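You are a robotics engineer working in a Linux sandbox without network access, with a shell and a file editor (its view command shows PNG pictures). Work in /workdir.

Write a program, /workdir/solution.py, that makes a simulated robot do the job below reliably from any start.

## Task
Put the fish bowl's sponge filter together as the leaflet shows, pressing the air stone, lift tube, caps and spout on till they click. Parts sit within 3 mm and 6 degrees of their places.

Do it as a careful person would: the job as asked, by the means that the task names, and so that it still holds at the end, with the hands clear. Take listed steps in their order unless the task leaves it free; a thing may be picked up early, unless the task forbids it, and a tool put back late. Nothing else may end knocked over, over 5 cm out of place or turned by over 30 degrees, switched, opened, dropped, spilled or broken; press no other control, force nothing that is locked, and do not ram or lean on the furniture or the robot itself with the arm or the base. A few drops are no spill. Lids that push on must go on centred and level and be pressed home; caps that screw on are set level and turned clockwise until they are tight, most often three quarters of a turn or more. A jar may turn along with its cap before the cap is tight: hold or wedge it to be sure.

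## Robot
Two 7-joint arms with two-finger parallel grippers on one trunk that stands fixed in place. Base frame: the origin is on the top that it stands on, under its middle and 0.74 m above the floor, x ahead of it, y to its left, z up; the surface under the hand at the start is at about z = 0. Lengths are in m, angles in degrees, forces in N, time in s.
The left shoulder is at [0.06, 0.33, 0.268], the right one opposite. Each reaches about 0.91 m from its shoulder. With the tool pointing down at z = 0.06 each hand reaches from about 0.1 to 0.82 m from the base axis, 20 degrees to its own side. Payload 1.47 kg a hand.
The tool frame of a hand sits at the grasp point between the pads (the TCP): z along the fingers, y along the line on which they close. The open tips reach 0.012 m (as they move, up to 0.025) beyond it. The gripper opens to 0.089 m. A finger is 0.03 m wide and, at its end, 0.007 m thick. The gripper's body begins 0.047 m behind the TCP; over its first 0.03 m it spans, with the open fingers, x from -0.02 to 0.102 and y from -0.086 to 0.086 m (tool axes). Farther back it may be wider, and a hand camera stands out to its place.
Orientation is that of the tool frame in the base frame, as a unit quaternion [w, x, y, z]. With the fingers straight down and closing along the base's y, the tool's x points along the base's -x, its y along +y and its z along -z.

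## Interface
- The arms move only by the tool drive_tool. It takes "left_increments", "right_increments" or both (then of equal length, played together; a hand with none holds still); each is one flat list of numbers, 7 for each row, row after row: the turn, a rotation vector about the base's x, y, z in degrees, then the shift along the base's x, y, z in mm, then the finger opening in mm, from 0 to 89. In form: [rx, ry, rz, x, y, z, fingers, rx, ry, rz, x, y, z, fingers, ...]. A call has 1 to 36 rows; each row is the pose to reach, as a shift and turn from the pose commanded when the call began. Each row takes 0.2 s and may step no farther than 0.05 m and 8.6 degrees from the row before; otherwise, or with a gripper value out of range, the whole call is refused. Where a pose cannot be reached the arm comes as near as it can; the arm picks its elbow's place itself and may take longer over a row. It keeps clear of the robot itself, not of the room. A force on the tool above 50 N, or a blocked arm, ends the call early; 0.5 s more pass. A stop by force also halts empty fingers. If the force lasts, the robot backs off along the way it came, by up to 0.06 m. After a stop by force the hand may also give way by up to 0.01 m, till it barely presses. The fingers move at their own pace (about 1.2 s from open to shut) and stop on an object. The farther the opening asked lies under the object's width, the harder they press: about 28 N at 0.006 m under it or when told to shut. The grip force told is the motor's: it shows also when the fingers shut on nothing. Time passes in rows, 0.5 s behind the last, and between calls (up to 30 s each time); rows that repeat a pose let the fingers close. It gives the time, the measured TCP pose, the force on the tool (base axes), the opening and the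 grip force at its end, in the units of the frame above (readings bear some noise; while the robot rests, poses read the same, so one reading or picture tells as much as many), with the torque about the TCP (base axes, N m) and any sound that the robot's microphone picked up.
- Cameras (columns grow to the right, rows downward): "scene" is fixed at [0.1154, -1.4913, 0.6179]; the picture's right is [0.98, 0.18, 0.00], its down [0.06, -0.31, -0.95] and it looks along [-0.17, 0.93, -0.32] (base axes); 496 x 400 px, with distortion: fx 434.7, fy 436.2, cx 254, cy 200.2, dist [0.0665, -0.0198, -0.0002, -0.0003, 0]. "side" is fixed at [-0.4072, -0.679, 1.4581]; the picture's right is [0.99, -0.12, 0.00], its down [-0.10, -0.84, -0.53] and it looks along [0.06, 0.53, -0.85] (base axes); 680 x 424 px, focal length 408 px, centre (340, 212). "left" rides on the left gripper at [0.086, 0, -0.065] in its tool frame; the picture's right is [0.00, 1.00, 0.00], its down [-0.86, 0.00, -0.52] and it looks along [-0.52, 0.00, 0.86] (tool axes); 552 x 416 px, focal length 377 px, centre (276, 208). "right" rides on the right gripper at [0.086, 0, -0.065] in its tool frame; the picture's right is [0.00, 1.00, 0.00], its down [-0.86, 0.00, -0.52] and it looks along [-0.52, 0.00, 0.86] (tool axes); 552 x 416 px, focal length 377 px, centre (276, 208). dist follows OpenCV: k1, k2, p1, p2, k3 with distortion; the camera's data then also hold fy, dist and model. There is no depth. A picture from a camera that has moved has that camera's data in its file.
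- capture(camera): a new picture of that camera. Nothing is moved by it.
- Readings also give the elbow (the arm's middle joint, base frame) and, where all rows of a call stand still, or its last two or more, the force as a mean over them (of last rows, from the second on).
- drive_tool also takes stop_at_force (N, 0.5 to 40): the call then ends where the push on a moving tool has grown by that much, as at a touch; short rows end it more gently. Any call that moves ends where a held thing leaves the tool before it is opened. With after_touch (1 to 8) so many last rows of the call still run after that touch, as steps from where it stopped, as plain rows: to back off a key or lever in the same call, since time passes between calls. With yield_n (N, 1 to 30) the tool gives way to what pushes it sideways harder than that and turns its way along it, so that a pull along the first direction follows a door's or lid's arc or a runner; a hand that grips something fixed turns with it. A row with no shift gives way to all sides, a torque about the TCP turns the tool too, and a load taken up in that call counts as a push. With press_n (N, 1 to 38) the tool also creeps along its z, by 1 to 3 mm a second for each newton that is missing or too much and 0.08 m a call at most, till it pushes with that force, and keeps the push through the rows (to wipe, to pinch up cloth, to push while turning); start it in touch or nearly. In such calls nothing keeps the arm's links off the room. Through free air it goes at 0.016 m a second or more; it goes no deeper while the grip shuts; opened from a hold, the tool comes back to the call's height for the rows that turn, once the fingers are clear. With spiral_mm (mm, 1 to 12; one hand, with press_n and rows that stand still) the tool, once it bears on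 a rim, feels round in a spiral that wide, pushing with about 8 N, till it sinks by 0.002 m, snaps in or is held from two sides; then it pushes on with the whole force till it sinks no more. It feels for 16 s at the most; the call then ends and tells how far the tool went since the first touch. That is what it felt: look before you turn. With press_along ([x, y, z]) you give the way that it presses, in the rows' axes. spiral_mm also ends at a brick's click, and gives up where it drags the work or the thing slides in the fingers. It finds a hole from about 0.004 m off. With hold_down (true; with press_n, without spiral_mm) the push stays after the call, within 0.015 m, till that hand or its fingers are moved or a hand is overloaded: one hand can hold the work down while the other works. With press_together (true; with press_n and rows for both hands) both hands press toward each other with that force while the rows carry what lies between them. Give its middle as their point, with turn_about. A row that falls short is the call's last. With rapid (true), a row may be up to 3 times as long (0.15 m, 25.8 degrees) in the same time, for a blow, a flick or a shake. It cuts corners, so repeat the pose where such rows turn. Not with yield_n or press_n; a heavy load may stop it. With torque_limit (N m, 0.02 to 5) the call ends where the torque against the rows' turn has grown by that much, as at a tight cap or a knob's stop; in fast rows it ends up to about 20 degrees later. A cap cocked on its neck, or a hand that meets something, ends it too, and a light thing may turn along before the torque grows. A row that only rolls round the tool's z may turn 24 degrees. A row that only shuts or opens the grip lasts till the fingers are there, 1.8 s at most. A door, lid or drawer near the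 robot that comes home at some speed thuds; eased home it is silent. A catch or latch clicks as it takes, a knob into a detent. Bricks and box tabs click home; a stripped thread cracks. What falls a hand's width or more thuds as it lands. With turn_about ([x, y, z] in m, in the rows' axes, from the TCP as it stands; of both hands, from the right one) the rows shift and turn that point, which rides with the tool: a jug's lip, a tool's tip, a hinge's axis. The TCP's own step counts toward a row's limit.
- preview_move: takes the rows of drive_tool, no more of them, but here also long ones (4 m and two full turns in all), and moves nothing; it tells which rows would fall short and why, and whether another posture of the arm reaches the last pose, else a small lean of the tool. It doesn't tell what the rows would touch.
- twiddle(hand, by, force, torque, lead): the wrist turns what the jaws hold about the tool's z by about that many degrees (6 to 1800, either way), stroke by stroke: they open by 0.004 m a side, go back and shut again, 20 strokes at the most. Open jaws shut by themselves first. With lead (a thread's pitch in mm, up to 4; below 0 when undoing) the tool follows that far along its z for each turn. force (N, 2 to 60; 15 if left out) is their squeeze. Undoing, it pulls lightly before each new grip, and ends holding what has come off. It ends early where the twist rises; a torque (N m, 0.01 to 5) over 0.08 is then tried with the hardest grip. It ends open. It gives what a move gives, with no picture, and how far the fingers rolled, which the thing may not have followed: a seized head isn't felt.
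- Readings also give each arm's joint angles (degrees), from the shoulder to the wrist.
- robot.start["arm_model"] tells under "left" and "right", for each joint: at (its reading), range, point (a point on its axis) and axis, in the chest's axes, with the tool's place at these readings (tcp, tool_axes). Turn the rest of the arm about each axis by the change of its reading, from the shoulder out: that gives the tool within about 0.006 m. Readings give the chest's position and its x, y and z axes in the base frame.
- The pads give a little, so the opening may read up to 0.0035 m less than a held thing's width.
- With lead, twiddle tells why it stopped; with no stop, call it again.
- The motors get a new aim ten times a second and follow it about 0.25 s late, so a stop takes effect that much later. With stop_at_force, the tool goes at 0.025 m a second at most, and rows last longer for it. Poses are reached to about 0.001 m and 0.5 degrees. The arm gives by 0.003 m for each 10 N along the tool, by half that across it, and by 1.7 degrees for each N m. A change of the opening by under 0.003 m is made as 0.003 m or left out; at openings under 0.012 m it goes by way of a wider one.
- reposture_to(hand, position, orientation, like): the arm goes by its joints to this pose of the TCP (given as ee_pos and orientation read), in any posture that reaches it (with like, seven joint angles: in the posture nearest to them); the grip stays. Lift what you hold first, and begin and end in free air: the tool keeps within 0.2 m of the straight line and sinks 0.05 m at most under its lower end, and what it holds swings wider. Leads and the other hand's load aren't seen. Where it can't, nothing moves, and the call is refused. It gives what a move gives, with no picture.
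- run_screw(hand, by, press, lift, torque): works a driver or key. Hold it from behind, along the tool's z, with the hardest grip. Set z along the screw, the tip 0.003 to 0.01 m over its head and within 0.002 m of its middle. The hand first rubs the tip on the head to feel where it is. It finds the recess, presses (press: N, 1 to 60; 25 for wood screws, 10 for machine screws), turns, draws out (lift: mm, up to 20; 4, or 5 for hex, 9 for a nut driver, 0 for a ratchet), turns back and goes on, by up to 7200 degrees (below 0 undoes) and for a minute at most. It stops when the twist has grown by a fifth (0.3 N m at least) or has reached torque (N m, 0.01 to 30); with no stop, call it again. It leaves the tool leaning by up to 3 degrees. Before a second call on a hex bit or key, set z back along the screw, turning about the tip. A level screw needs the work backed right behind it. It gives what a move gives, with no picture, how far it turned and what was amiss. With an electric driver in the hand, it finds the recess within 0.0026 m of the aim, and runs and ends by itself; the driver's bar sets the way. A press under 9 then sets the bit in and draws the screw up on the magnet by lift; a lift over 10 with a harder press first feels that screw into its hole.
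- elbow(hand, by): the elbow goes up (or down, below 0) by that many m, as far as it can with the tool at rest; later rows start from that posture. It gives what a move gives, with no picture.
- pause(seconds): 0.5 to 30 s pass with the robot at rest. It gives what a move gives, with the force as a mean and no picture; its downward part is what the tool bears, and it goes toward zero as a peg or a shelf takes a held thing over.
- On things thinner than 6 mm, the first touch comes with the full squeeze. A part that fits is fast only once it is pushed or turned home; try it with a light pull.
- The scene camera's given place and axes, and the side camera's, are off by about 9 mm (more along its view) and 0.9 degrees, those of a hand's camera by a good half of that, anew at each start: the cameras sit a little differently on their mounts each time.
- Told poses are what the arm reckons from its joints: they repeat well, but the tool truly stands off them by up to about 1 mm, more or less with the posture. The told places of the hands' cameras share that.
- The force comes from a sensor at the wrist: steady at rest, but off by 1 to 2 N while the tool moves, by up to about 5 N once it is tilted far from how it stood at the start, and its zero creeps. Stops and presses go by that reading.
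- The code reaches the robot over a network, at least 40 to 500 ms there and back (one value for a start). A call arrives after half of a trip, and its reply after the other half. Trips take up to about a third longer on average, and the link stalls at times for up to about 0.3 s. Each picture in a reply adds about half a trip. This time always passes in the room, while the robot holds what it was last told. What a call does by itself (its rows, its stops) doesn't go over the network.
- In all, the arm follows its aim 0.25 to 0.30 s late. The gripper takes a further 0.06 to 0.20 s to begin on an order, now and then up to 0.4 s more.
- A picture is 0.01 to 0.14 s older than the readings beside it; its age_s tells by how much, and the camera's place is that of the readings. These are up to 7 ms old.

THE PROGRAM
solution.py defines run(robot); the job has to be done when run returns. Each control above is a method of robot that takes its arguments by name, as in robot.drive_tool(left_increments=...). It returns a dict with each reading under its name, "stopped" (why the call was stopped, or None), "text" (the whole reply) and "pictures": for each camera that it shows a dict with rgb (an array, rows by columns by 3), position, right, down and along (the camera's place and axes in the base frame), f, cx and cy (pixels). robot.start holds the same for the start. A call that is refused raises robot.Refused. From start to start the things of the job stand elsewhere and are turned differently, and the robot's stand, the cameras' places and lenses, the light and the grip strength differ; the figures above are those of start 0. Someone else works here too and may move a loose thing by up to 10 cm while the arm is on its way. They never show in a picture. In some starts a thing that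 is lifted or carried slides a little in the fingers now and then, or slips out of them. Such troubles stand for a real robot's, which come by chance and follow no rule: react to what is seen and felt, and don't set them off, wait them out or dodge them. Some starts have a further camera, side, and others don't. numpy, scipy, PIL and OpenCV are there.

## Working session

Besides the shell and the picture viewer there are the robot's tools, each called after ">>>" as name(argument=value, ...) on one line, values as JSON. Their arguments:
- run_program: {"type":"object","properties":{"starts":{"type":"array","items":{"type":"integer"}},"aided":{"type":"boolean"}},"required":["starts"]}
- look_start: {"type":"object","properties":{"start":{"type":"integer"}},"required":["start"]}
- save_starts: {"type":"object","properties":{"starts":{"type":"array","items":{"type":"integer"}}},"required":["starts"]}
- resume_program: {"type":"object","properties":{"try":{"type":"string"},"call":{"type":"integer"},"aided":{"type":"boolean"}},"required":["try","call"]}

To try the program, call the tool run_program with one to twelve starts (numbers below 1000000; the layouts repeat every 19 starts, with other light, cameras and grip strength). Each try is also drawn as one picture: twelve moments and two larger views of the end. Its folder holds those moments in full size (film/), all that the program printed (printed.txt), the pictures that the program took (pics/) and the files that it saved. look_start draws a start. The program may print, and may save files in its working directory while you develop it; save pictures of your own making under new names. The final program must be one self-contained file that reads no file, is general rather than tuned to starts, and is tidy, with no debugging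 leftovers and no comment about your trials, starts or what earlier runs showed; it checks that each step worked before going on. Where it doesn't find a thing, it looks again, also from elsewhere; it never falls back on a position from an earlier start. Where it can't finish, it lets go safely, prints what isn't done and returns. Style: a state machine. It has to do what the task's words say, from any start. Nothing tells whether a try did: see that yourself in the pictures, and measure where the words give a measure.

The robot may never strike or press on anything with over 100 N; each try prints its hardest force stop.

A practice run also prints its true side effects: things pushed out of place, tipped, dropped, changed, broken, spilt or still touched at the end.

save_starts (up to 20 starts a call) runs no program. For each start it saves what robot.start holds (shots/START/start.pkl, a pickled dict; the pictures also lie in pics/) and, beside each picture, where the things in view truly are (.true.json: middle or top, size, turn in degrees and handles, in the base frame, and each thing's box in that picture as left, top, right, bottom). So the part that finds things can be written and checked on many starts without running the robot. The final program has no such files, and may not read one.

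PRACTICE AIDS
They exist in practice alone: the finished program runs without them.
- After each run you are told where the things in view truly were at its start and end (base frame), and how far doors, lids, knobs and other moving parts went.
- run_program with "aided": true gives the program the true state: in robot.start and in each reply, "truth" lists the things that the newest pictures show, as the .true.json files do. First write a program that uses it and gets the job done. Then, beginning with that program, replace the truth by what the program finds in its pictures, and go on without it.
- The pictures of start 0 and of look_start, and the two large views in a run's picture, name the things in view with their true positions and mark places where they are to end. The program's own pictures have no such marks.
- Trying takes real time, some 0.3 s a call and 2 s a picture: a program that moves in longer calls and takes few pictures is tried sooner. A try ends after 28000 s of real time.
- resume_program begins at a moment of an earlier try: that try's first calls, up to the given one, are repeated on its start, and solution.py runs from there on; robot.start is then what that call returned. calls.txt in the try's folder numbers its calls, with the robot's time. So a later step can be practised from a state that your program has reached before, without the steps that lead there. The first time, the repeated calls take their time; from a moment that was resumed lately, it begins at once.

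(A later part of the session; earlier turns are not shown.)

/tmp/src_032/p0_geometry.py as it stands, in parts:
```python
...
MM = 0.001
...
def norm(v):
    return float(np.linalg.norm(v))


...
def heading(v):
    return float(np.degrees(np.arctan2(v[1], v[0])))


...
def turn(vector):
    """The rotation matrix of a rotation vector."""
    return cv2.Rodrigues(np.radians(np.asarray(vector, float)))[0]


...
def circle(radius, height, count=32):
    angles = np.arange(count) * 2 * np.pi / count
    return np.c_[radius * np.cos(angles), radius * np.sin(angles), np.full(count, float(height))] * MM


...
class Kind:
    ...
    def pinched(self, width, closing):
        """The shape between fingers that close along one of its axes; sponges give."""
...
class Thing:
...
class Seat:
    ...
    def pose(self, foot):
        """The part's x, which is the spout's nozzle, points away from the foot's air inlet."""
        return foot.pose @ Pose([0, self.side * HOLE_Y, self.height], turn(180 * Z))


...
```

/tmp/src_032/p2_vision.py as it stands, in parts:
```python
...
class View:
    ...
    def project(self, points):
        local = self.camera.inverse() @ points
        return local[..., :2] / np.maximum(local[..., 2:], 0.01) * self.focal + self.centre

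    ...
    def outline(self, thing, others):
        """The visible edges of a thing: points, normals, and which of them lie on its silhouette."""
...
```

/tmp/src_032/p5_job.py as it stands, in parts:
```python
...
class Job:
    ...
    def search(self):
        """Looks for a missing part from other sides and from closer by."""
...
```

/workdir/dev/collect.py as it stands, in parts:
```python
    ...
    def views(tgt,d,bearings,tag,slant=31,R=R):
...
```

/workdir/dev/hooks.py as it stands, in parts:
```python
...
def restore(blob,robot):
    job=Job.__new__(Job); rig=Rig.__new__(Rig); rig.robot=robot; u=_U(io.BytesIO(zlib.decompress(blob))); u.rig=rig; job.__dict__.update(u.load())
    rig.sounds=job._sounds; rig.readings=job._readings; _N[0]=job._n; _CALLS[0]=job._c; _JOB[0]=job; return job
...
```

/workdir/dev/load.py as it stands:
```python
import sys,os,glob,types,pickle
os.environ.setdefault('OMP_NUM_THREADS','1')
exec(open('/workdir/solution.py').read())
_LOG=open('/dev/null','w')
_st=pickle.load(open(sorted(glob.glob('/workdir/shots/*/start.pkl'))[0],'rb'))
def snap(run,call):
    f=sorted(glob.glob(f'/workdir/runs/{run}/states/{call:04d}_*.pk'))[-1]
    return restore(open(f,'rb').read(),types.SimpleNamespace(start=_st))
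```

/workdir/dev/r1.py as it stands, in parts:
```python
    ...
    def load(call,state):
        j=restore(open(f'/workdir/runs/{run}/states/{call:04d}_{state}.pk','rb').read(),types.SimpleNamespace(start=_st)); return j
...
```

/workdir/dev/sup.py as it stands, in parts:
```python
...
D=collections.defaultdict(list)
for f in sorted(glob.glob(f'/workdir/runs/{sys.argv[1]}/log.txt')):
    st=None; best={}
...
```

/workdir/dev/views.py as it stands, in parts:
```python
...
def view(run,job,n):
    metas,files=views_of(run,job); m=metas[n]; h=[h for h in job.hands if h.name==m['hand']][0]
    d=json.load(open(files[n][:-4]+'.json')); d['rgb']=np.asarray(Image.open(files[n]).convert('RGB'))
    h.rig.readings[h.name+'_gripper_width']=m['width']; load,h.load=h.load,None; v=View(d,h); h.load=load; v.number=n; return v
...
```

```bash
cd /workdir; cat > dev/slid.py <<'E'
# held part: error against the truth at each ALIGN, and the slide that was measured
import re,sys,glob,numpy as np
for f in sorted(sum([glob.glob(f'/workdir/runs/{a}_start*/log.txt') for a in sys.argv[1:]],[])):
    L=open(f).read().split('\n'); s=f.split('/')[3]
    for i,l in enumerate(L):
        if l.startswith('ALIGN'): kind=l.split('] ')[1]; call=re.search(r'call (\d+)',l)[1]; k0=i
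        if l.strip().startswith('target') and L[i+1].strip().startswith('truth'):
            hm=np.array(eval(re.search(r'mid (\[.*?\])',l)[1])); tr=eval(L[i+1].strip()[6:])
            if not tr: continue
            tr=min(tr,key=lambda t:np.linalg.norm(t[0]-hm)); e=tr[0]-hm
            fits=[x for x in L[k0:i] if x.strip().startswith('fit '+kind)]
            big=[x for x in fits[:4] if np.abs(eval(re.search(r'd (\[.*?\])',x)[1])).max()>3.5 and float(x.split('sup ')[1][:4])>float(fits[0].split('sup ')[1][:4])+.1]
            if kind!='spout' and (np.abs(e).max()>3.2 or tr[1]>5 and tr[1]<175) or big: print(s,call,kind,'err',e.round(1),'tilt',tr[1],' ; '.join(x[x.index('sup')+4:].replace(', ',',') for x in fits[:3]))
E
python3 dev/slid.py 024 026 030 032 033 | cut -c1-230; grep -h -B1 -A3 "left the tool\|has left\|slid" runs/032_*/log.txt | cut -c1-220 | head -40
```

```text
024_start11 566 cap err [-0.7 -0.5  0.1] tilt 12 0.42 d [-1.4,0.0,-0.3] r [-0.0,-1.9,0.0] ; 0.49 d [2.9,0.0,-4.1] r [0.0,-0.6,-0.0]
024_start16 372 strainer tube err [ 1.   3.1 -0.3] tilt 6 0.63 d [0.3,0.3,-0.1] r [0.1,-0.4,-0.0] ; 0.71 d [3.7,0.2,-1.8] r [0.1,-4.0,-0.0]
024_start16 644 coarse sponge err [-0.2 -0.7  0.3] tilt 2 0.35 d [2.4,-0.0,1.7] r [0.1,3.7,-0.0] ; 0.57 d [0.5,0.1,5.5] r [0.1,-4.9,0.0] ; 0.60 d [0.0,0.0,-0.0] r [0.0,-0.0,0.0]
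024_start16 749 fine sponge err [0.3 0.1 9.4] tilt 44 0.29 d [1.2,-0.1,-0.1] r [-0.1,-0.2,0.0] ; 0.29 d [4.3,0.4,1.4] r [-0.3,-10.8,0.0]
024_start16 778 fine sponge err [0.4 0.5 9.9] tilt 45 0.27 d [0.1,-0.2,0.1] r [0.1,-0.0,-0.0] ; 0.38 d [4.4,0.2,0.5] r [-0.1,-10.5,-0.0]
024_start16 998 cap err [-0.2 -0.9 -1.5] tilt 25 0.61 d [5.8,0.9,-0.1] r [-0.1,-1.5,-0.0] ; 0.72 d [1.5,0.9,3.3] r [0.2,-12.2,0.1] ; 0.64 d [0.0,0.1,-0.1] r [-0.1,-0.9,-0.0]
024_start17 502 cap err [-0.1  0.7  0.7] tilt 3 0.48 d [1.5,-0.0,0.2] r [0.1,-0.5,0.0] ; 0.89 d [-1.8,-0.1,3.8] r [0.6,11.4,0.1] ; 0.87 d [-0.1,0.0,0.1] r [0.5,-0.0,0.1]
024_start2 291 coarse sponge err [ 0.5 -0.5  0.3] tilt 1 0.39 d [4.4,0.1,0.1] r [0.3,-2.2,-0.1] ; 0.84 d [0.3,-0.0,7.3] r [0.0,-1.4,0.1] ; 0.90 d [-0.0,-0.0,0.0] r [0.0,-0.0,0.0]
024_start6 342 fine sponge err [-49.2  20.2 -87.8] tilt 14 
026_start0 471 cap err [-0.2 -0.6 -1.7] tilt 14 0.71 d [-0.8,0.4,-0.0] r [-0.1,-0.7,-0.0] ; 0.73 d [-0.8,0.4,-0.0] r [-0.1,-0.7,-0.0] ; 0.72 d [-0.8,0.4,-0.1] r [-0.1,-1.0,0.0]
026_start13 156 air stone err [-1.2 -2.2 -0.2] tilt 7 0.85 d [0.0,0.1,-0.0] r [-0.0,0.3,0.0]
026_start13 664 cap err [-0.4 -0.7  0.1] tilt 13 0.51 d [-0.7,-0.4,-0.2] r [0.1,-2.4,-0.0] ; 0.54 d [-0.8,-0.4,-0.2] r [0.1,-2.4,-0.0] ; 0.37 d [0.7,-0.5,-1.6] r [-0.1,-2.5,0.0]
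026_start3 444 fine sponge err [ 0.4 -2.4  0.8] tilt 2 0.50 d [-2.3,0.0,0.2] r [0.4,-1.3,-0.2] ; 0.43 d [-2.3,0.0,0.2] r [0.3,-1.2,-0.2] ; 0.86 d [-3.8,0.1,2.3] r [-0.0,-5.0,0.3]
026_start6 241 strainer tube err [0.1 3.6 0.6] tilt 2 0.79 d [-0.3,-0.1,-0.1] r [-0.2,0.4,-0.0] ; 0.71 d [-1.1,-0.1,-0.2] r [-0.1,1.5,-0.0] ; 0.70 d [-0.6,-0.1,-5.2] r [-0.3,4.3,0.0]
026_start6 444 fine sponge err [0.5 2.3 0.9] tilt 1 0.55 d [-1.4,0.4,0.2] r [-0.5,0.1,0.1] ; 0.82 d [-3.4,-0.1,0.8] r [0.4,-2.7,-0.0] ; 0.85 d [-3.7,-0.1,1.1] r [0.5,-3.4,-0.1]
026_start9 561 cap err [-0.9  2.8 -3. ] tilt 13 0.42 d [1.2,0.2,0.0] r [0.0,-0.3,-0.0] ; 0.38 d [1.2,0.3,0.0] r [0.0,-0.4,-0.0] ; 0.50 d [-1.3,0.4,2.5] r [-0.0,-3.9,0.0]
032_start40 360 coarse sponge err [ 0.7 -1.8  0.7] tilt 0 0.55 d [-2.1,0.1,-0.0] r [-0.1,-1.0,-0.1] ; 0.67 d [-3.9,-0.1,0.9] r [-0.2,0.1,-0.1] ; 0.86 d [-4.7,-0.1,2.0] r [-0.1,-1.4,-0.2]
032_start40 460 cap err [-0.1  1.3 -0.4] tilt 8 0.51 d [-1.7,-0.5,0.2] r [0.3,-0.3,0.0] ; 0.51 d [-1.8,-0.4,0.3] r [0.3,-0.2,0.0] ; 0.68 d [-3.4,-0.4,1.9] r [0.4,-2.7,0.0]
032_start43 488 cap err [-50.7  36.9 -88.8] tilt 0 
032_start45 652 cap err [ 0.5 -0.1 -3.4] tilt 14 0.51 d [-0.4,-0.2,-0.1] r [0.1,0.2,-0.1] ; 0.48 d [-0.4,-0.2,-0.1] r [0.1,0.2,-0.1] ; 0.55 d [2.4,-0.3,1.5] r [0.4,17.5,-0.3]
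032_start47 497 fine sponge err [0.4 0.4 0.2] tilt 24 0.69 d [0.4,0.2,-0.2] r [0.1,0.0,0.0] ; 0.68 d [-0.6,-0.0,0.1] r [-0.1,1.1,0.0] ; 1.00 d [-5.4,0.1,3.7] r [-0.1,23.9,0.1]
032_start48 399 coarse sponge err [ 0.2 -0.2 -0.7] tilt 1 0.34 d [1.0,-0.1,-0.1] r [-0.0,0.3,-0.0] ; 0.57 d [4.4,0.1,0.9] r [0.1,3.8,0.0] ; 1.00 d [2.6,0.0,3.4] r [0.1,1.3,-0.0]
032_start49 627 cap err [0.9 0.6 0.4] tilt 12 0.52 d [1.3,0.0,0.1] r [-0.0,0.2,-0.0] ; 0.51 d [1.3,0.1,0.1] r [-0.1,0.2,-0.0] ; 1.00 d [-0.7,-0.1,2.9] r [-0.1,-12.4,-0.0]
032_start50 620 cap err [-0.2 -0.1 -0.4] tilt 1 0.59 d [-1.8,0.1,0.5] r [0.1,0.1,-0.0] ; 0.53 d [-2.0,0.2,0.4] r [-0.1,-0.9,0.0] ; 0.70 d [6.6,-0.5,-11.7] r [0.1,-14.0,-0.0]
032_start51 370 coarse sponge err [ 0.2 -1.1  0.1] tilt 1 0.53 d [0.6,-0.0,-0.2] r [-0.0,1.0,0.1] ; 0.45 d [2.2,-0.1,0.4] r [-0.3,0.2,0.1] ; 0.81 d [2.6,-0.0,7.1] r [-0.0,-2.6,0.1]
032_start51 448 fine sponge err [  2.4 -26.8 -63.9] tilt 0 
033_start57 104 lift tube err [ -0.6   0.3 -14.9] tilt 1 0.64 d [-1.1,-0.1,0.1] r [-0.2,0.0,0.0] ; 0.48 d [1.7,0.1,0.2] r [0.0,2.1,0.1] ; 0.69 d [-1.6,-0.0,14.3] r [-0.2,-1.7,0.0]
033_start57 123 lift tube err [ -0.4  -0.1 -11.6] tilt 0 0.55 d [0.4,0.0,0.1] r [0.3,0.5,0.0] ; 0.53 d [3.3,0.2,0.2] r [0.1,2.1,0.1] ; 0.67 d [0.2,0.0,7.3] r [0.0,2.1,0.0]
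033_start57 141 lift tube err [ -1.4  -0.7 -10.7] tilt 1 0.80 d [-0.7,-0.1,0.1] r [-0.0,0.7,0.1] ; 0.63 d [2.9,0.3,0.2] r [0.1,1.5,0.1] ; 0.71 d [-0.8,-0.1,9.5] r [-0.3,0.7,0.0]
033_start58 318 lift tube err [-0.5 -0.1 -7.2] tilt 1 0.78 d [-0.4,0.0,0.1] r [-0.0,0.9,-0.0] ; 0.84 d [-1.0,0.1,-0.1] r [0.1,1.7,-0.0] ; 0.87 d [-0.3,0.0,6.5] r [-0.3,-3.1,0.0]
033_start59 223 strainer tube err [-20.2  57.1 -59.6] tilt 0 
033_start59 1106 strainer tube err [-0.6  2.   4. ] tilt 2 0.85 d [0.0,-0.1,-0.1] r [0.1,-0.0,0.0] ; 0.81 d [0.1,-0.1,-0.1] r [0.1,-0.0,0.0] ; 0.90 d [2.1,0.1,-2.0] r [0.0,-1.0,0.0]
033_start60 187 lift tube err [ 11.9 -29.4 -65.5] tilt 0 
033_start61 492 fine sponge err [  2.1 -19.7 -57.9] tilt 0 
033_start62 157 lift tube err [  33.7 -102.9  -78.7] tilt 0 
033_start65 103 air stone err [  23.2 -104.6 -116.1] tilt 90 
ALIGN  [t 904 call 488 pic 65 right] cap
      #490 n18 d[112.6, -79.0, 88.7]  p [268.6, 105.1, 126.1] F [-0.3, 0.0, 0.1] w20.1 g0.0   stopped in row 9 (right hand): the held thing left the tool; the commanded pose is now the measured one
  TROUBLE the right arm was stopped on its way
    target [331.3, 61.7, 97.6] held mid [268.7, 105.1, 104.8]
    truth [([218.0, 142.0, 16.0], 0, -179.0), ([401.0, 296.0, 11.0], 24, 69.0)]
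--
      #571 n2 d[-0.2, -0.4, -0.4]  p [380.4, 90.2, 148.6] F [-0.3, 0.1, -0.9] w33.4 g4.6 tip [379.7, 93.5, 109.1]  
      #572 n10 d[0.0, 0.0, -9.5] {'stop_at_force': 4.5} p [380.5, 90.6, 141.2] F [-0.5, -0.5, 0.2] w40.7 g19.5 tip [379.8, 94.0, 101.7]  stopped in row 9 (right hand): the held thing left the tool; the commanded pose is 
      #573 n5 d[0.0, 0.0, -4.2] {'stop_at_force': 6} p [380.4, 90.4, 136.8] F [-0.5, -0.4, -0.8] w43.3 g28.4 tip [379.7, 93.7, 97.3]  
PRESS  [t 973 call 573 pic 77 right] fine sponge
      #574 n14 d[0.0, 0.0, -34.7] {'stop_at_force': 5} p [380.9, 90.5, 103.6] F [-0.7, -0.9, 1.7] w43.3 g27.5 tip [380.2, 93.9, 64.1]  
--
ALIGN  [t 827 call 448 pic 61 left] fine sponge
      #450 n22 d[-23.5, 160.8, 69.4]  p [370.1, -163.4, 105.8] F [-0.1, -0.7, -0.7] w32.9 g0.2   stopped in row 6 (left hand): the held thing left the tool; the commanded pose is now the measured one
  TROUBLE the left arm was stopped on its way
    target [332.4, 90.9, 65.3] held mid [370.6, -163.2, 79.9]
    truth [([373.0, -190.0, 16.0], 0, 17.0), ([329.0, 159.0, 82.0], 0, -57.0)]
```

```bash
cd /workdir; cat > dev/brief.py <<'E'
# brief.py RUN from_call to_call : the log without the moves
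import sys,re
on=False
for l in open(f'/workdir/runs/{sys.argv[1]}/log.txt'):
    m=re.match(r'[A-Z_]+  \[t \d+ call (\d+)',l)
    if m: on=int(sys.argv[2])<=int(m[1])<=int(sys.argv[3])
    if on and not re.match(r'\s+(#|reposture|overlap|preview)',l) and not ('nofit' in sys.argv and l.startswith('    fit')): print(l.rstrip().replace(', ',',').replace('    ',' ')[:170])
E
grep -n "PRACTICE DROP" runs/033_start59/log.txt; python3 dev/brief.py 033_start59 223 1150 nofit | head -150
```

```text
72:      PRACTICE DROP at [185.0, -140.0, 44.0]
309:      PRACTICE DROP at [275.0, 123.0, 155.0]
ALIGN  [t 418 call 223 pic 41 right] strainer tube
   PRACTICE DROP at [275.0,123.0,155.0]
  TROUBLE the right arm was stopped on its way
 target [280.6,107.9,15.1] held mid [275.2,122.9,114.6]
 truth [([315.0,180.0,55.0],0,-90.0),([255.0,180.0,55.0],0,-90.0)]
RECOVER  [t 423 call 225 pic 41 right] strainer tube
  TROUBLE the strainer tube is no longer between the fingers
RECOVER  [t 423 call 226 pic 42 right] strainer tube
SURVEY  [t 423 call 226 pic 42 right] strainer tube
SORT_OUT  [t 438 call 238 pic 45 right] strainer tube
 loose [('coarse',[0.17,0.26]),('coarse',[0.13,0.16]),('fine s',[0.26,-0.04]),('fine s',[0.27,-0.2]),('strain',[0.28,0.18]),('strain',[0.32,0.18]),('spout',[0.18,0.07]),(
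CHOOSE  [t 438 call 238 pic 45 right] strainer tube
INSPECT  [t 438 call 238 pic 45 right] strainer tube
 locate strainer tube [277.2,175.1,33.9] tilt 90 worth 0.69
 truth [([315.0,180.0,55.0],0,-90.0),([277.0,178.0,34.0],90,168.0)]
PLAN  [t 450 call 244 pic 47 right] strainer tube
 plan left SEAT cost 7.2 g1.6 w14+14 lean 46/45 yaw 84/-135 fall 0 held [21.6,-0.0,44.5] cpu 4.0
PICK  [t 450 call 244 pic 47 right] strainer tube
ALIGN  [t 485 call 258 pic 48 left] strainer tube
 target [281.9,106.2,15.0] held mid [279.9,109.9,99.0]
 truth [([315.0,179.0,55.0],0,-90.0),([281.0,111.0,99.0],1,-15.0)]
THREAD  [t 491 call 261 pic 49 left] strainer tube
  TROUBLE the strainer tube does not go on
RECOVER  [t 570 call 317 pic 49 left] strainer tube
ALIGN  [t 570 call 319 pic 51 left] strainer tube
 target [281.9,106.1,14.9] held mid [282.0,105.8,98.8]
 truth [([315.0,179.0,55.0],0,-90.0),([283.0,106.0,99.0],1,-16.0)]
THREAD  [t 572 call 322 pic 52 left] strainer tube
  TROUBLE the strainer tube does not go on
RECOVER  [t 646 call 373 pic 52 left] strainer tube
SET_DOWN  [t 646 call 375 pic 54 left] strainer tube
 truth [([315.0,179.0,55.0],0,-90.0),([192.0,-142.0,78.0],87,121.0)]
INSPECT  [t 666 call 384 pic 55 left] strainer tube
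 locate strainer tube [193.8,-143.9,16.5] tilt 93 worth 0.84
 truth [([315.0,179.0,55.0],0,-90.0),([192.0,-142.0,18.0],92,119.0)]
PLAN  [t 679 call 391 pic 57 left] strainer tube
 plan left SEAT cost 4.9 g1.6 w14+14 lean 48/45 yaw 29/-136 fall 0 held [15.6,-0.0,44.5] cpu 0.2
PICK  [t 679 call 391 pic 57 left] strainer tube
ALIGN  [t 705 call 404 pic 58 left] strainer tube
 target [281.8,106.0,15.0] held mid [280.6,103.7,99.5]
 truth [([315.0,179.0,55.0],0,-90.0),([281.0,103.0,99.0],2,-19.0)]
THREAD  [t 713 call 408 pic 59 left] strainer tube
  TROUBLE the strainer tube does not go on
RECOVER  [t 788 call 461 pic 59 left] strainer tube
ALIGN  [t 788 call 463 pic 61 left] strainer tube
 target [282.3,105.9,14.7] held mid [281.6,105.9,98.2]
 truth [([315.0,179.0,55.0],0,-90.0),([282.0,107.0,99.0],2,-18.0)]
THREAD  [t 791 call 466 pic 62 left] strainer tube
  TROUBLE the strainer tube does not go on
RECOVER  [t 868 call 520 pic 62 left] strainer tube
ALIGN  [t 868 call 522 pic 64 left] strainer tube
 target [281.9,105.9,15.2] held mid [282.2,105.5,98.7]
 truth [([315.0,179.0,55.0],0,-90.0),([284.0,106.0,99.0],1,-19.0)]
THREAD  [t 871 call 525 pic 65 left] strainer tube
PRESS  [t 968 call 582 pic 65 left] strainer tube
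  TROUBLE the strainer tube does not go on
RECOVER  [t 992 call 588 pic 65 left] strainer tube
ALIGN  [t 992 call 590 pic 67 left] strainer tube
 target [282.2,104.3,14.5] held mid [283.1,105.1,97.5]
 truth [([315.0,179.0,55.0],0,-90.0),([285.0,108.0,99.0],1,16.0)]
THREAD  [t 997 call 593 pic 68 left] strainer tube
PRESS  [t 1093 call 649 pic 68 left] strainer tube
  TROUBLE the strainer tube does not go on
RECOVER  [t 1118 call 656 pic 68 left] strainer tube
SET_DOWN  [t 1118 call 657 pic 69 left] strainer tube
 truth [([315.0,179.0,55.0],0,-90.0),([195.0,-141.0,85.0],89,123.0)]
INSPECT  [t 1140 call 667 pic 70 left] strainer tube
 locate strainer tube [193.2,-143.8,16.6] tilt 92 worth 0.81
 truth [([315.0,179.0,55.0],0,-90.0),([192.0,-143.0,18.0],92,116.0)]
PLAN  [t 1148 call 673 pic 72 left] strainer tube
 plan left SEAT cost 4.8 g1.6 w14+14 lean 47/45 yaw 29/-136 fall 0 held [15.6,-0.0,44.5] cpu 0.2
PICK  [t 1148 call 673 pic 72 left] strainer tube
ALIGN  [t 1171 call 685 pic 73 left] strainer tube
 target [283.2,104.9,15.0] held mid [281.3,102.1,98.6]
 truth [([315.0,179.0,55.0],0,-90.0),([281.0,102.0,98.0],1,17.0)]
THREAD  [t 1179 call 689 pic 74 left] strainer tube
  TROUBLE the strainer tube does not go on
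RECOVER  [t 1252 call 741 pic 74 left] strainer tube
ALIGN  [t 1252 call 743 pic 76 left] strainer tube
 target [283.1,105.0,14.9] held mid [282.1,105.0,99.6]
 truth [([315.0,179.0,55.0],0,-90.0),([283.0,106.0,100.0],3,16.0)]
THREAD  [t 1254 call 746 pic 77 left] strainer tube
  TROUBLE the strainer tube does not go on
RECOVER  [t 1326 call 795 pic 77 left] strainer tube
ALIGN  [t 1326 call 797 pic 79 left] strainer tube
 target [283.2,104.7,14.9] held mid [283.0,104.9,98.3]
 truth [([316.0,179.0,55.0],0,-90.0),([284.0,106.0,99.0],2,16.0)]
THREAD  [t 1329 call 800 pic 80 left] strainer tube
PRESS  [t 1412 call 858 pic 80 left] strainer tube
  TROUBLE the strainer tube does not go on
RECOVER  [t 1436 call 864 pic 80 left] strainer tube
ALIGN  [t 1436 call 866 pic 82 left] strainer tube
 target [283.3,104.6,15.1] held mid [283.0,104.6,98.5]
 truth [([316.0,179.0,55.0],0,-90.0),([282.0,104.0,98.0],1,19.0)]
THREAD  [t 1438 call 869 pic 83 left] strainer tube
PRESS  [t 1490 call 905 pic 83 left] strainer tube
CHECK  [t 1497 call 908 pic 83 left] strainer tube
 truth [([316.0,179.0,55.0],0,-90.0),([282.0,107.0,61.0],0,19.0)]
CHOOSE  [t 1497 call 909 pic 84 left] strainer tube
INSPECT  [t 1497 call 909 pic 84 left] strainer tube
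 locate strainer tube [315.5,176.9,53.8] tilt 1 worth 0.81
 truth [([316.0,179.0,55.0],0,-90.0),([282.0,107.0,61.0],0,19.0)]
PLAN  [t 1516 call 917 pic 86 right] strainer tube
 plan right SEAT cost 0.7 g0.0 w14+14 lean 0/0 yaw -0/-106 fall 0 held [-0.0,-0.0,40.4] cpu 1.1
PICK  [t 1516 call 917 pic 86 right] strainer tube
ALIGN  [t 1535 call 926 pic 87 right] strainer tube
 target [281.9,35.8,13.7] held mid [281.3,35.6,97.6]
 truth [([281.0,36.0,99.0],0,154.0),([282.0,107.0,61.0],0,19.0)]
THREAD  [t 1541 call 929 pic 88 right] strainer tube
  TROUBLE the strainer tube does not go on
RECOVER  [t 1616 call 982 pic 88 right] strainer tube
ALIGN  [t 1616 call 984 pic 90 right] strainer tube
 target [282.0,35.5,13.8] held mid [282.1,35.3,96.6]
 truth [([282.0,36.0,98.0],1,154.0),([282.0,107.0,61.0],0,19.0)]
THREAD  [t 1619 call 987 pic 91 right] strainer tube
  TROUBLE the strainer tube does not go on
RECOVER  [t 1690 call 1035 pic 91 right] strainer tube
ALIGN  [t 1690 call 1037 pic 93 right] strainer tube
 target [282.0,35.8,13.6] held mid [282.7,35.7,96.8]
 truth [([283.0,37.0,99.0],1,154.0),([282.0,107.0,61.0],0,19.0)]
THREAD  [t 1693 call 1040 pic 94 right] strainer tube
PRESS  [t 1792 call 1097 pic 94 right] strainer tube
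  TROUBLE the strainer tube does not go on
RECOVER  [t 1817 call 1104 pic 94 right] strainer tube
ALIGN  [t 1817 call 1106 pic 96 right] strainer tube
 target [281.6,36.8,14.5] held mid [281.6,35.0,97.0]
 truth [([281.0,37.0,101.0],2,-119.0),([282.0,107.0,61.0],0,19.0)]
THREAD  [t 1821 call 1109 pic 97 right] strainer tube
PRESS  [t 1827 call 1112 pic 97 right] strainer tube
  TROUBLE the strainer tube does not go on
RECOVER  [t 1853 call 1120 pic 97 right] strainer tube
  TROUBLE there is no room to put the strainer tube down
RECOVER  [t 1853 call 1121 pic 98 right] strainer tube
  TROUBLE there is no room to put the strainer tube down
RECOVER  [t 1853 call 1122 pic 99 right] strainer tube
  TROUBLE there is no room to put the strainer tube down
RECOVER  [t 1853 call 1123 pic 100 right] strainer tube
  TROUBLE there is no room to put the strainer tube down
RECOVER  [t 1853 call 1124 pic 101 right] strainer tube
  TROUBLE there is no room to put the strainer tube down
RECOVER  [t 1853 call 1125 pic 102 right] strainer tube
  TROUBLE there is no room to put the strainer tube down
RECOVER  [t 1853 call 1126 pic 103 right] strainer tube
  TROUBLE there is no room to put the strainer tube down
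RECOVER  [t 1853 call 1127 pic 104 right] strainer tube
  TROUBLE there is no room to put the strainer tube down
RECOVER  [t 1853 call 1128 pic 105 right] strainer tube
  TROUBLE there is no room to put the strainer tube down
RECOVER  [t 1853 call 1129 pic 106 right] strainer tube
  TROUBLE there is no room to put the strainer tube down
```

```bash
cd /workdir; grep -n "^STONE\|^LIFT\|^STRAINER\|^COARSE\|^FINE\|^CAP\|^SPOUT\|^FOOT\|^PEG\|^RACK\|^TUBES" -A3 src/p0_geometry.py | cut -c1-170 | head -60; sed -n '/^class Seat/,/^class Relief/p' src/p0_geometry.py | head -40; awk '/^THREAD.*call 1040/{p=1} /^RECOVER.*call 1120/{p=0} p' runs/033_start59/log.txt | grep -v "n2 d\|n3 d\|n4 d" | sed 's/stopped in row/S/; s/(right hand): FORCE tool got//; s/stop_at_force/sf/; s/, /,/g' | cut -c1-260
```

```text
229:SPOUT_ROLL = 77.5
230:FOOT = Kind("foot", "dark",
231-            [block((-32, 32), (-57, 57), (0, 24)), drum((5.9, 24), (5.9, 31.5)),
232-             drum((2, 31.5), (2, 38)), drum((2.2, 32), (2.2, 44), frame=sideways(12))],
233-            0.032, 0.024,
--
236:STONE = Kind("air stone", "pale", [drum((5, 0), (5, 21.5), (4, 22.5))], 0.005, 0.0225,
237-             socket=0.0022, bite=0.013, stands=False, clicks=True)
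238:LIFT = Kind("lift tube", "clear", [drum((9.2, 10), (9.2, 98)), drum((9.8, 0), (9.8, 10))], 0.0092, 0.098,
239-            mark=0.002, bite=0.03, stands=False, clicks=True)
240:STRAINER = Kind("strainer tube", "green",
241-                [drum((7, 20), (7, 91)), drum((9.5, 18), (9.5, 20)), drum((6.7, 0), (6.7, 18))], 0.007, 0.091,
242-                mark=0.017, bite=0.03, stands=False)
243:COARSE = sponge("coarse sponge", "dark")
244:FINE = sponge("fine sponge", "blue")
245:CAP = Kind("cap", "dark", [drum((13.4, 0), (13.4, 11.3), (11.7, 13))], 0.0134, 0.013,
246-           rims=[circle(13.4, 11.3), circle(7.1, 0)], socket=0.007, bite=0.0115, clicks=True)
247:SPOUT = Kind("spout", "green",
248-             [drum((12.8, 0), (12.8, 26.2), (11, 28)), drum((6.5, 11), (6.5, 30), frame=sideways(18))],
249-             0.0128, 0.028, rims=[circle(9.2, 0)], socket=0.009, bite=0.022, clicks=True)
250:TUBES = (LIFT, STRAINER)
251-SPONGES = (COARSE, FINE)
252-
253-BOARD = Kind("board", "board", [block((-110, 110), (-260, 260), (0, 9))])
254:RACK = Kind("rack", "board", [block((-52, 52), (-17, 17), (0, 18))])
255:PEG = Kind("peg", "board", [drum((7, 0), (7, 15))])
256-MAT = Kind("mat", "mat", [block((-110, 110), (0, 500), (0, 9))])
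257-LEAFLET_BASE = 0.007
258-LEAFLET_SIDE = [(0, 0), (0, 8), (148, 265), (193, 265), (193, 0)]
class Seat:
    """A part's place, with the heights over the foot's underside where it ends and where it goes on."""
    kind: Kind
    side: int
    height: float
    entry: float
    goes_on: Kind
    part: Thing = None

    @property
    def depth(self):
        return self.entry - self.height

    @property
    def hover(self):
        """The height over its place at which the part leaves the seat in view."""
        return self.depth + 2 * self.kind.radius + 0.006

    def pose(self, foot):
        """The part's x, which is the spout's nozzle, points away from the foot's air inlet."""
        return foot.pose @ Pose([0, self.side * HOLE_Y, self.height], turn(180 * Z))


def leaflet_steps():
    pairs = [(STRAINER, 0.006, 0.024, FOOT), (COARSE, 0.026, 0.097, STRAINER),
             (FINE, 0.057, 0.097, STRAINER), (CAP, 0.089, 0.097, STRAINER)]
    return ([Seat(STONE, 0, 0.032, 0.038, FOOT), Seat(LIFT, 0, 0.024, 0.0545, FOOT)]
            + [Seat(kind, side, *rest) for kind, *rest in pairs for side in (1, -1)]
            + [Seat(SPOUT, 0, 0.114, 0.122, LIFT)])


# ---------------------------------------------------------------- the gripper's shape

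def tip_reach(width):
    """How far the finger tips stand out beyond the TCP at this opening."""
    return float(np.sqrt(0.055 ** 2 - (width / 2 - 0.008935) ** 2) - 0.030039)


@lru_cache(maxsize=None)
def finger_solids(width_mm):
THREAD  [t 1693 call 1040 pic 94 right] strainer tube
      #1045 n9 d[0.0,0.0,-8.9] {'sf': 6} p [283.8,33.5,117.4] F [-0.1,-0.2,1.3] w13.9 g17.4 tip [283.8,33.7,30.7]  head pan,tilt: [12.2,65.7] S 7 
      #1047 n9 d[0.0,0.0,-8.2] {'sf': 6} p [283.6,33.9,117.4] F [0.0,-0.1,1.6] w13.9 g17.2 tip [283.8,34.1,30.7]  head pan,tilt: [12.2,65.7] S 7 
      #1052 n9 d[0.0,0.0,-8.7] {'sf': 6} p [282.3,34.5,116.7] F [-0.1,-0.1,1.7] w13.9 g16.3 tip [282.5,34.7,30.0]  head pan,tilt: [12.2,65.7] S 9 
      #1057 n10 d[0.0,0.0,-9.3] {'sf': 6} p [280.7,35.2,117.1] F [0.4,-0.2,1.1] w13.9 g16.5 tip [280.8,35.5,30.4]  head pan,tilt: [12.2,65.7] S 8 
      #1060 n9 d[0.0,0.0,-8.6] {'sf': 6} p [282.3,33.2,116.8] F [-0.1,-0.1,1.1] w13.9 g16.4 tip [282.5,33.4,30.1]  head pan,tilt: [12.2,65.7] S 8 
      #1063 n10 d[0.0,0.0,-9.5] {'sf': 6} p [280.8,33.4,117.0] F [0.1,0.0,0.2] w13.9 g16.8 tip [280.9,33.7,30.3]  head pan,tilt: [12.2,65.7] S 7 
      #1067 n9 d[0.0,0.0,-8.9] {'sf': 6} p [283.4,38.5,116.9] F [0.1,-0.2,1.5] w13.9 g16.9 tip [283.5,38.8,30.2]  head pan,tilt: [12.2,65.7] S 9 
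      #1070 n9 d[0.0,0.0,-8.4] {'sf': 6} p [280.7,33.6,116.8] F [0.1,0.1,0.6] w13.9 g16.3 tip [280.8,33.9,30.1]  head pan,tilt: [12.2,65.7] S 8 
      #1075 n9 d[0.0,0.0,-8.1] {'sf': 6} p [284.9,35.9,117.0] F [0.1,-0.1,0.9] w13.9 g16.6 tip [285.0,36.2,30.3]  head pan,tilt: [12.2,65.7] S 8 
      #1080 n9 d[0.0,0.0,-8.4] {'sf': 6} p [282.7,36.7,116.6] F [-0.1,0.2,1.3] w13.9 g16.7 tip [283.0,36.9,29.9]  head pan,tilt: [12.2,65.7] S 9 
      #1083 n10 d[0.0,0.0,-9.5] {'sf': 6} p [284.5,35.7,116.9] F [0.5,-0.1,1.3] w13.9 g16.3 tip [284.7,35.9,30.2]  head pan,tilt: [12.2,65.7] S 8 
      #1088 n10 d[0.0,0.0,-9.6] {'sf': 6} p [283.8,38.2,117.0] F [0.0,0.0,0.6] w13.9 g17.1 tip [284.0,38.4,30.3]  head pan,tilt: [12.2,65.7] S 7 
PRESS  [t 1792 call 1097 pic 94 right] strainer tube
      #1098 n10 d[0.0,0.0,-18.0] {'sf': 5} p [279.4,35.5,114.1] F [0.0,0.4,0.2] w13.9 g16.5 tip [279.2,35.1,27.4]  head pan,tilt: [12.2,65.7] S 2 
      #1099 n10 d[0.0,0.0,-16.8] {'sf': 6} p [279.3,35.5,114.0] F [-0.1,0.2,0.1] w13.9 g16.4 tip [279.1,35.1,27.3]  head pan,tilt: [12.2,65.7] S 2 
      #1102 n9 d[0.0,0.0,-14.4] {'sf': 9} p [277.8,38.2,111.2] F [1.4,0.2,2.0] w13.9 g16.0 tip [278.1,38.3,24.5]  head pan,tilt: [12.2,65.7] S 3 
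      #1104 n7 d[0.0,0.0,16.6]  p [277.2,37.9,129.1] F [-0.1,0.1,-0.2] w13.9 g17.1 tip [277.3,38.1,42.4]  head pan,tilt: [12.2,65.7]
  TROUBLE the strainer tube does not go on
RECOVER  [t 1817 call 1104 pic 94 right] strainer tube
    fit strainer tube 1 v [94] sup 0.68 d [-2.2,-0.1,-0.0] r [-0.3,0.3,-0.0]
    fit strainer tube 1 v [94] sup 0.66 d [-2.6,-0.2,-0.0] r [-0.3,-0.2,-0.0]
    fit strainer tube 1 v [94] sup 1.00 d [-3.6,-0.0,-4.9] r [0.1,-10.4,0.0]
    fit foot 4 v [95] sup 0.53 d [-0.2,-0.3,0.3] r [0.0,0.0,-0.2]
    fit foot 4 v [95] sup 0.53 d [-0.2,-0.3,0.4] r [0.0,0.0,-0.2]
    fit foot 4 v [95] sup 0.54 d [-0.2,-0.3,0.4] r [0.0,0.0,-0.2]
    fit foot 4 v [95] sup 0.27 d [-1.0,0.8,0.3] r [0.0,-0.0,-0.3]
    fit foot 4 v [95] sup 0.24 d [0.6,0.7,0.1] r [0.0,-0.0,-0.2]
    fit foot 4 v [95] sup 0.33 d [-0.3,-0.6,1.2] r [0.0,-0.0,0.3]
    fit foot 4 v [95] sup 0.31 d [-0.3,-0.6,0.5] r [0.0,-0.0,0.4]
ALIGN  [t 1817 call 1106 pic 96 right] strainer tube
      #1108 n12 d[5.6,-4.9,5.1]  p [282.7,32.6,133.7] F [0.0,0.0,-0.4] w13.9 g16.2   head pan,tilt: [12.2,65.7]
    fit strainer tube 1 v [96] sup 0.85 d [0.0,-0.1,-0.1] r [0.1,-0.0,0.0]
    fit strainer tube 1 v [96] sup 0.81 d [0.1,-0.1,-0.1] r [0.1,-0.0,0.0]
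    fit strainer tube 1 v [96] sup 0.90 d [2.1,0.1,-2.0] r [0.0,-1.0,0.0]
    fit foot 4 v [96] sup 0.58 d [-0.0,1.3,0.6] r [0.0,0.0,-0.0]
    fit foot 4 v [96] sup 0.59 d [0.0,1.3,0.6] r [0.0,0.0,-0.1]
    fit foot 4 v [96] sup 0.59 d [-0.0,1.3,0.6] r [0.0,0.0,-0.1]
    fit foot 4 v [96] sup 0.35 d [-1.9,-0.0,0.4] r [0.0,-0.0,-0.1]
    fit foot 4 v [96] sup 0.30 d [0.2,-0.1,-0.1] r [0.0,-0.0,-0.0]
    fit foot 4 v [96] sup 0.35 d [-0.5,-1.2,-0.0] r [0.0,0.0,0.4]
    fit foot 4 v [96] sup 0.34 d [-0.3,0.8,0.5] r [0.0,0.0,0.5]
    target [281.6,36.8,14.5] held mid [281.6,35.0,97.0]
    truth [([281.0,37.0,101.0],2,-119.0),([282.0,107.0,61.0],0,19.0)]
THREAD  [t 1821 call 1109 pic 97 right] strainer tube
      #1112 n9 d[0.0,0.0,-8.9] {'sf': 6} p [282.2,32.5,110.9] F [0.2,-0.1,1.3] w13.9 g16.7 tip [281.1,34.8,28.7]  head pan,tilt: [12.2,65.7] S 9 
PRESS  [t 1827 call 1112 pic 97 right] strainer tube
      #1113 n10 d[0.0,0.0,-17.2] {'sf': 5} p [282.0,32.5,110.6] F [0.0,0.0,0.9] w13.9 g16.8 tip [280.9,34.7,28.4]  head pan,tilt: [12.2,65.7] S 2 
      #1114 n10 d[0.0,0.0,-16.9] {'sf': 6} p [282.2,32.7,110.5] F [0.0,-0.1,0.6] w13.9 g17.1 tip [281.1,34.9,28.3]  head pan,tilt: [12.2,65.7] S 2 
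      #1118 n10 d[0.0,0.0,-15.5] {'sf': 9} p [278.2,32.6,108.6] F [0.4,-0.2,2.0] w13.9 g17.1 tip [277.2,34.7,26.4]  head pan,tilt: [12.2,65.7] S 3 
      #1120 n6 d[0.0,0.0,14.9]  p [278.2,32.8,124.3] F [0.3,0.0,-0.1] w13.9 g16.8 tip [277.1,35.1,42.1]  head pan,tilt: [12.2,65.7]
  TROUBLE the strainer tube does not go on
```

```bash
cd /workdir; cat dev/th.py; sed -n 233,235p src/p0_geometry.py; grep -n "HOLE_Y =" src/p0_geometry.py; sed -n '/^def sponge/,/^$/p;/^class Kind/,/^class Thing/p' src/p0_geometry.py
```

```text
import re,sys,glob,numpy as np
for f in sorted(glob.glob(f'/workdir/runs/{sys.argv[1]}/log.txt')):
    s=f.split('start')[1].split('/')[0]; L=open(f).read().split('\n')
    for i,l in enumerate(L):
        if l.strip().startswith('plan '): m=re.search(r'plan (.).*lean \d+/(\d+) yaw \S+/(\S+)',l); plan=m[1]+m[2]+' y'+m[3]
        if l.strip().startswith('target'): tg=np.array(eval(re.search(r'target (\[.*?\])',l)[1])); hm=np.array(eval(re.search(r'mid (\[.*?\])',l)[1])); tr=eval(L[i+1].strip()[6:]) if 'truth' in L[i+1] else []; tr=min(tr,key=lambda t:np.linalg.norm(t[0]-hm)) if tr else (hm,-1)
        if l.startswith('THREAD') and sys.argv[2] in l:
            j=i+1; out=[]
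            while not re.match('CHECK|RECOVER|END',L[j]):
                x=L[j]; j+=1
                if x.startswith('PRESS'): out.append('|')
                if ('stop_at' in x or 'spiral' in x) and 'tip' in x:
                    t=np.array(eval(re.search(r'tip (\[.*?\])',x)[1])); w=float(re.search(r' w([\d.]+)',x)[1])
                    out.append('%s%+.1f%+.1f:%.0f%s'%('S'*('spiral' in x),*(t-tg)[:2],t[2],'R' if w>38 and 'sponge' in l else ''))
            if len(sys.argv)>3 or L[j].startswith('RECOVER') or len(out)>8: print(s,l.split('] ')[1][0],plan,'err',(np.array(tr[0])-hm).round(0),tr[1],' '.join(out[1:]),L[j][:3])
            0.032, 0.024,
            rims=[circle(7.1, 24) + side * HOLE_Y * Y for side in (-1, 1)]
            + [np.array(list(itertools.product((-32, 32), (-57, 57), [24]))) * MM])
227:HOLE_Y = 0.034
class Kind:
    """A sort of thing. Its z runs up its axis, from the end that is lowest once it is fitted.

    Rims are edges on its end faces, the socket is the radius of the hole in its lower end, the
    mark is the height of the plain green band that tells a tube's lower end, and the bite is how
    far down from its upper end the fingers take it.
    """
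    name: str
    colour: str
    solids: list
    radius: float = 0.0
    length: float = 0.0
    rims: list = field(default_factory=list)
    socket: float = 0.0
    mark: float = 0.0
    bite: float = 0.0
    squeeze: float = 0.007
    stands: bool = True
    clicks: bool = False

    def __post_init__(self):
        self.corners = np.vstack([solid.corners for solid in self.solids])
        self.middle = self.length / 2 * Z

    def pinched(self, width, closing):
        """The shape between fingers that close along one of its axes; sponges give."""
        if self not in SPONGES:
            return self
        scale = np.where(np.abs(closing) > 0.7, np.minimum(1, (width + MM) / np.ptp(self.corners, axis=0)), 1)
        shift = self.middle * (1 - scale)
        return replace(self, solids=[Solid(solid.corners * scale + shift) for solid in self.solids],
                       rims=[rim * scale + shift for rim in self.rims])


@dataclass(eq=False)
class Thing:
def sponge(name, colour):
    return Kind(name, colour, [drum((21, 0), (22.5, 1.5), (22.5, 29.5), (21, 31))], 0.0225, 0.031,
                rims=[circle(7.3, 31), circle(7.3, 0)], bite=0.014, squeeze=0.012)
```

```bash
cd /workdir; cat > dev/ds.py <<'E'
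# threading cases: the last picture before each first THREAD of a grasp, and where the part then went on
__name__='x'; exec(open('/workdir/dev/views.py').read())
import re
def cases(pats,key):
    for f in sorted(sum([glob.glob(f'/workdir/runs/{a}_start*/log.txt') for a in pats],[])):
        run=f.split('/')[3]; L=open(f).read().split('\n')
        for i,l in enumerate(L):
            if l.startswith('THREAD') and key in l:
                call,pic=map(int,re.search(r'call (\d+) pic (\d+)',l).groups()); j=i+1; tips=[]
                while not re.match('[A-Z]',L[j]):
                    if 'stop_at' in L[j] and 'tip' in L[j]: tips.append(np.array(eval(re.search(r'tip (\[.*?\])',L[j])[1]))*MM)
                    j+=1
                if L[j].startswith(('PRESS','TRUE')) and not any('spiral' in x for x in L[i:j]):
                    k=j
                    while not re.match('CHECK|RECOVER|END',L[k]): k+=1
                    if not L[k].startswith('CHECK'): continue
                    job=restore(open(f'/workdir/runs/{run}/states/{call:04d}_thread.pk','rb').read(),types.SimpleNamespace(start=_st))
                    v=view(run,job,pic-1); h=job.hand; v.carried=[Thing(h.load.kind.pinched(h.width,h.load.pose.R[1]),v.tool@h.load.pose)]
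                    yield run,call,job,v,tips[1:]
def crop(v,centre,half,zoom,dots):
    c=v.project(centre).round().astype(int); im=np.clip(255*(v.image*v.hand.tint/255)**.6,0,255).astype(np.uint8)[...,::-1]
    M=np.array([[zoom,0,-(c[0]-half[0])*zoom],[0,zoom,-(c[1]-half[1])*zoom]],float); im=cv2.warpAffine(im,M,(2*half[0]*zoom,2*half[1]*zoom),flags=cv2.INTER_CUBIC)
    for pts,col in dots:
        for p in v.project(pts): q=M@np.r_[p,1]; cv2.circle(im,(int(q[0]*16),int(q[1]*16)),14,col,-1,cv2.LINE_AA,4)
    return im
E
cat > /tmp/a.py <<'E'
exec(open('/workdir/dev/ds.py').read())
ims=[]
for run,call,job,v,tips in cases(['032'],'strainer'):
    held=v.carried[0]; fr=turn(heading(v.tool.R[:,0])*Z); e=(tips[-1]-job.target.p)@fr/MM; hole=job.target.p+.018*Z
    im=crop(v,(held.pose.p+hole)/2+.004*Z,(30,55),5,[(v.outline(held,[])[0],(0,0,255)),(hole+circle(7.1,0),(0,255,255))])
    cv2.putText(im,'%s %+.1f %+.1f n%d'%(run[-2:],e[0],e[1],len(tips)),(4,20),0,.7,(255,255,255),2); ims.append((abs(e[0])+abs(e[1]),im))
ims.sort(key=lambda a:-a[0]); ims=[i for _,i in ims[:9]+ims[-3:]]
cv2.imwrite('/tmp/m.png',np.vstack([np.hstack(ims[:6]),np.hstack(ims[6:12])]))
E
python3 /tmp/a.py
```

```text
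(no output)
```

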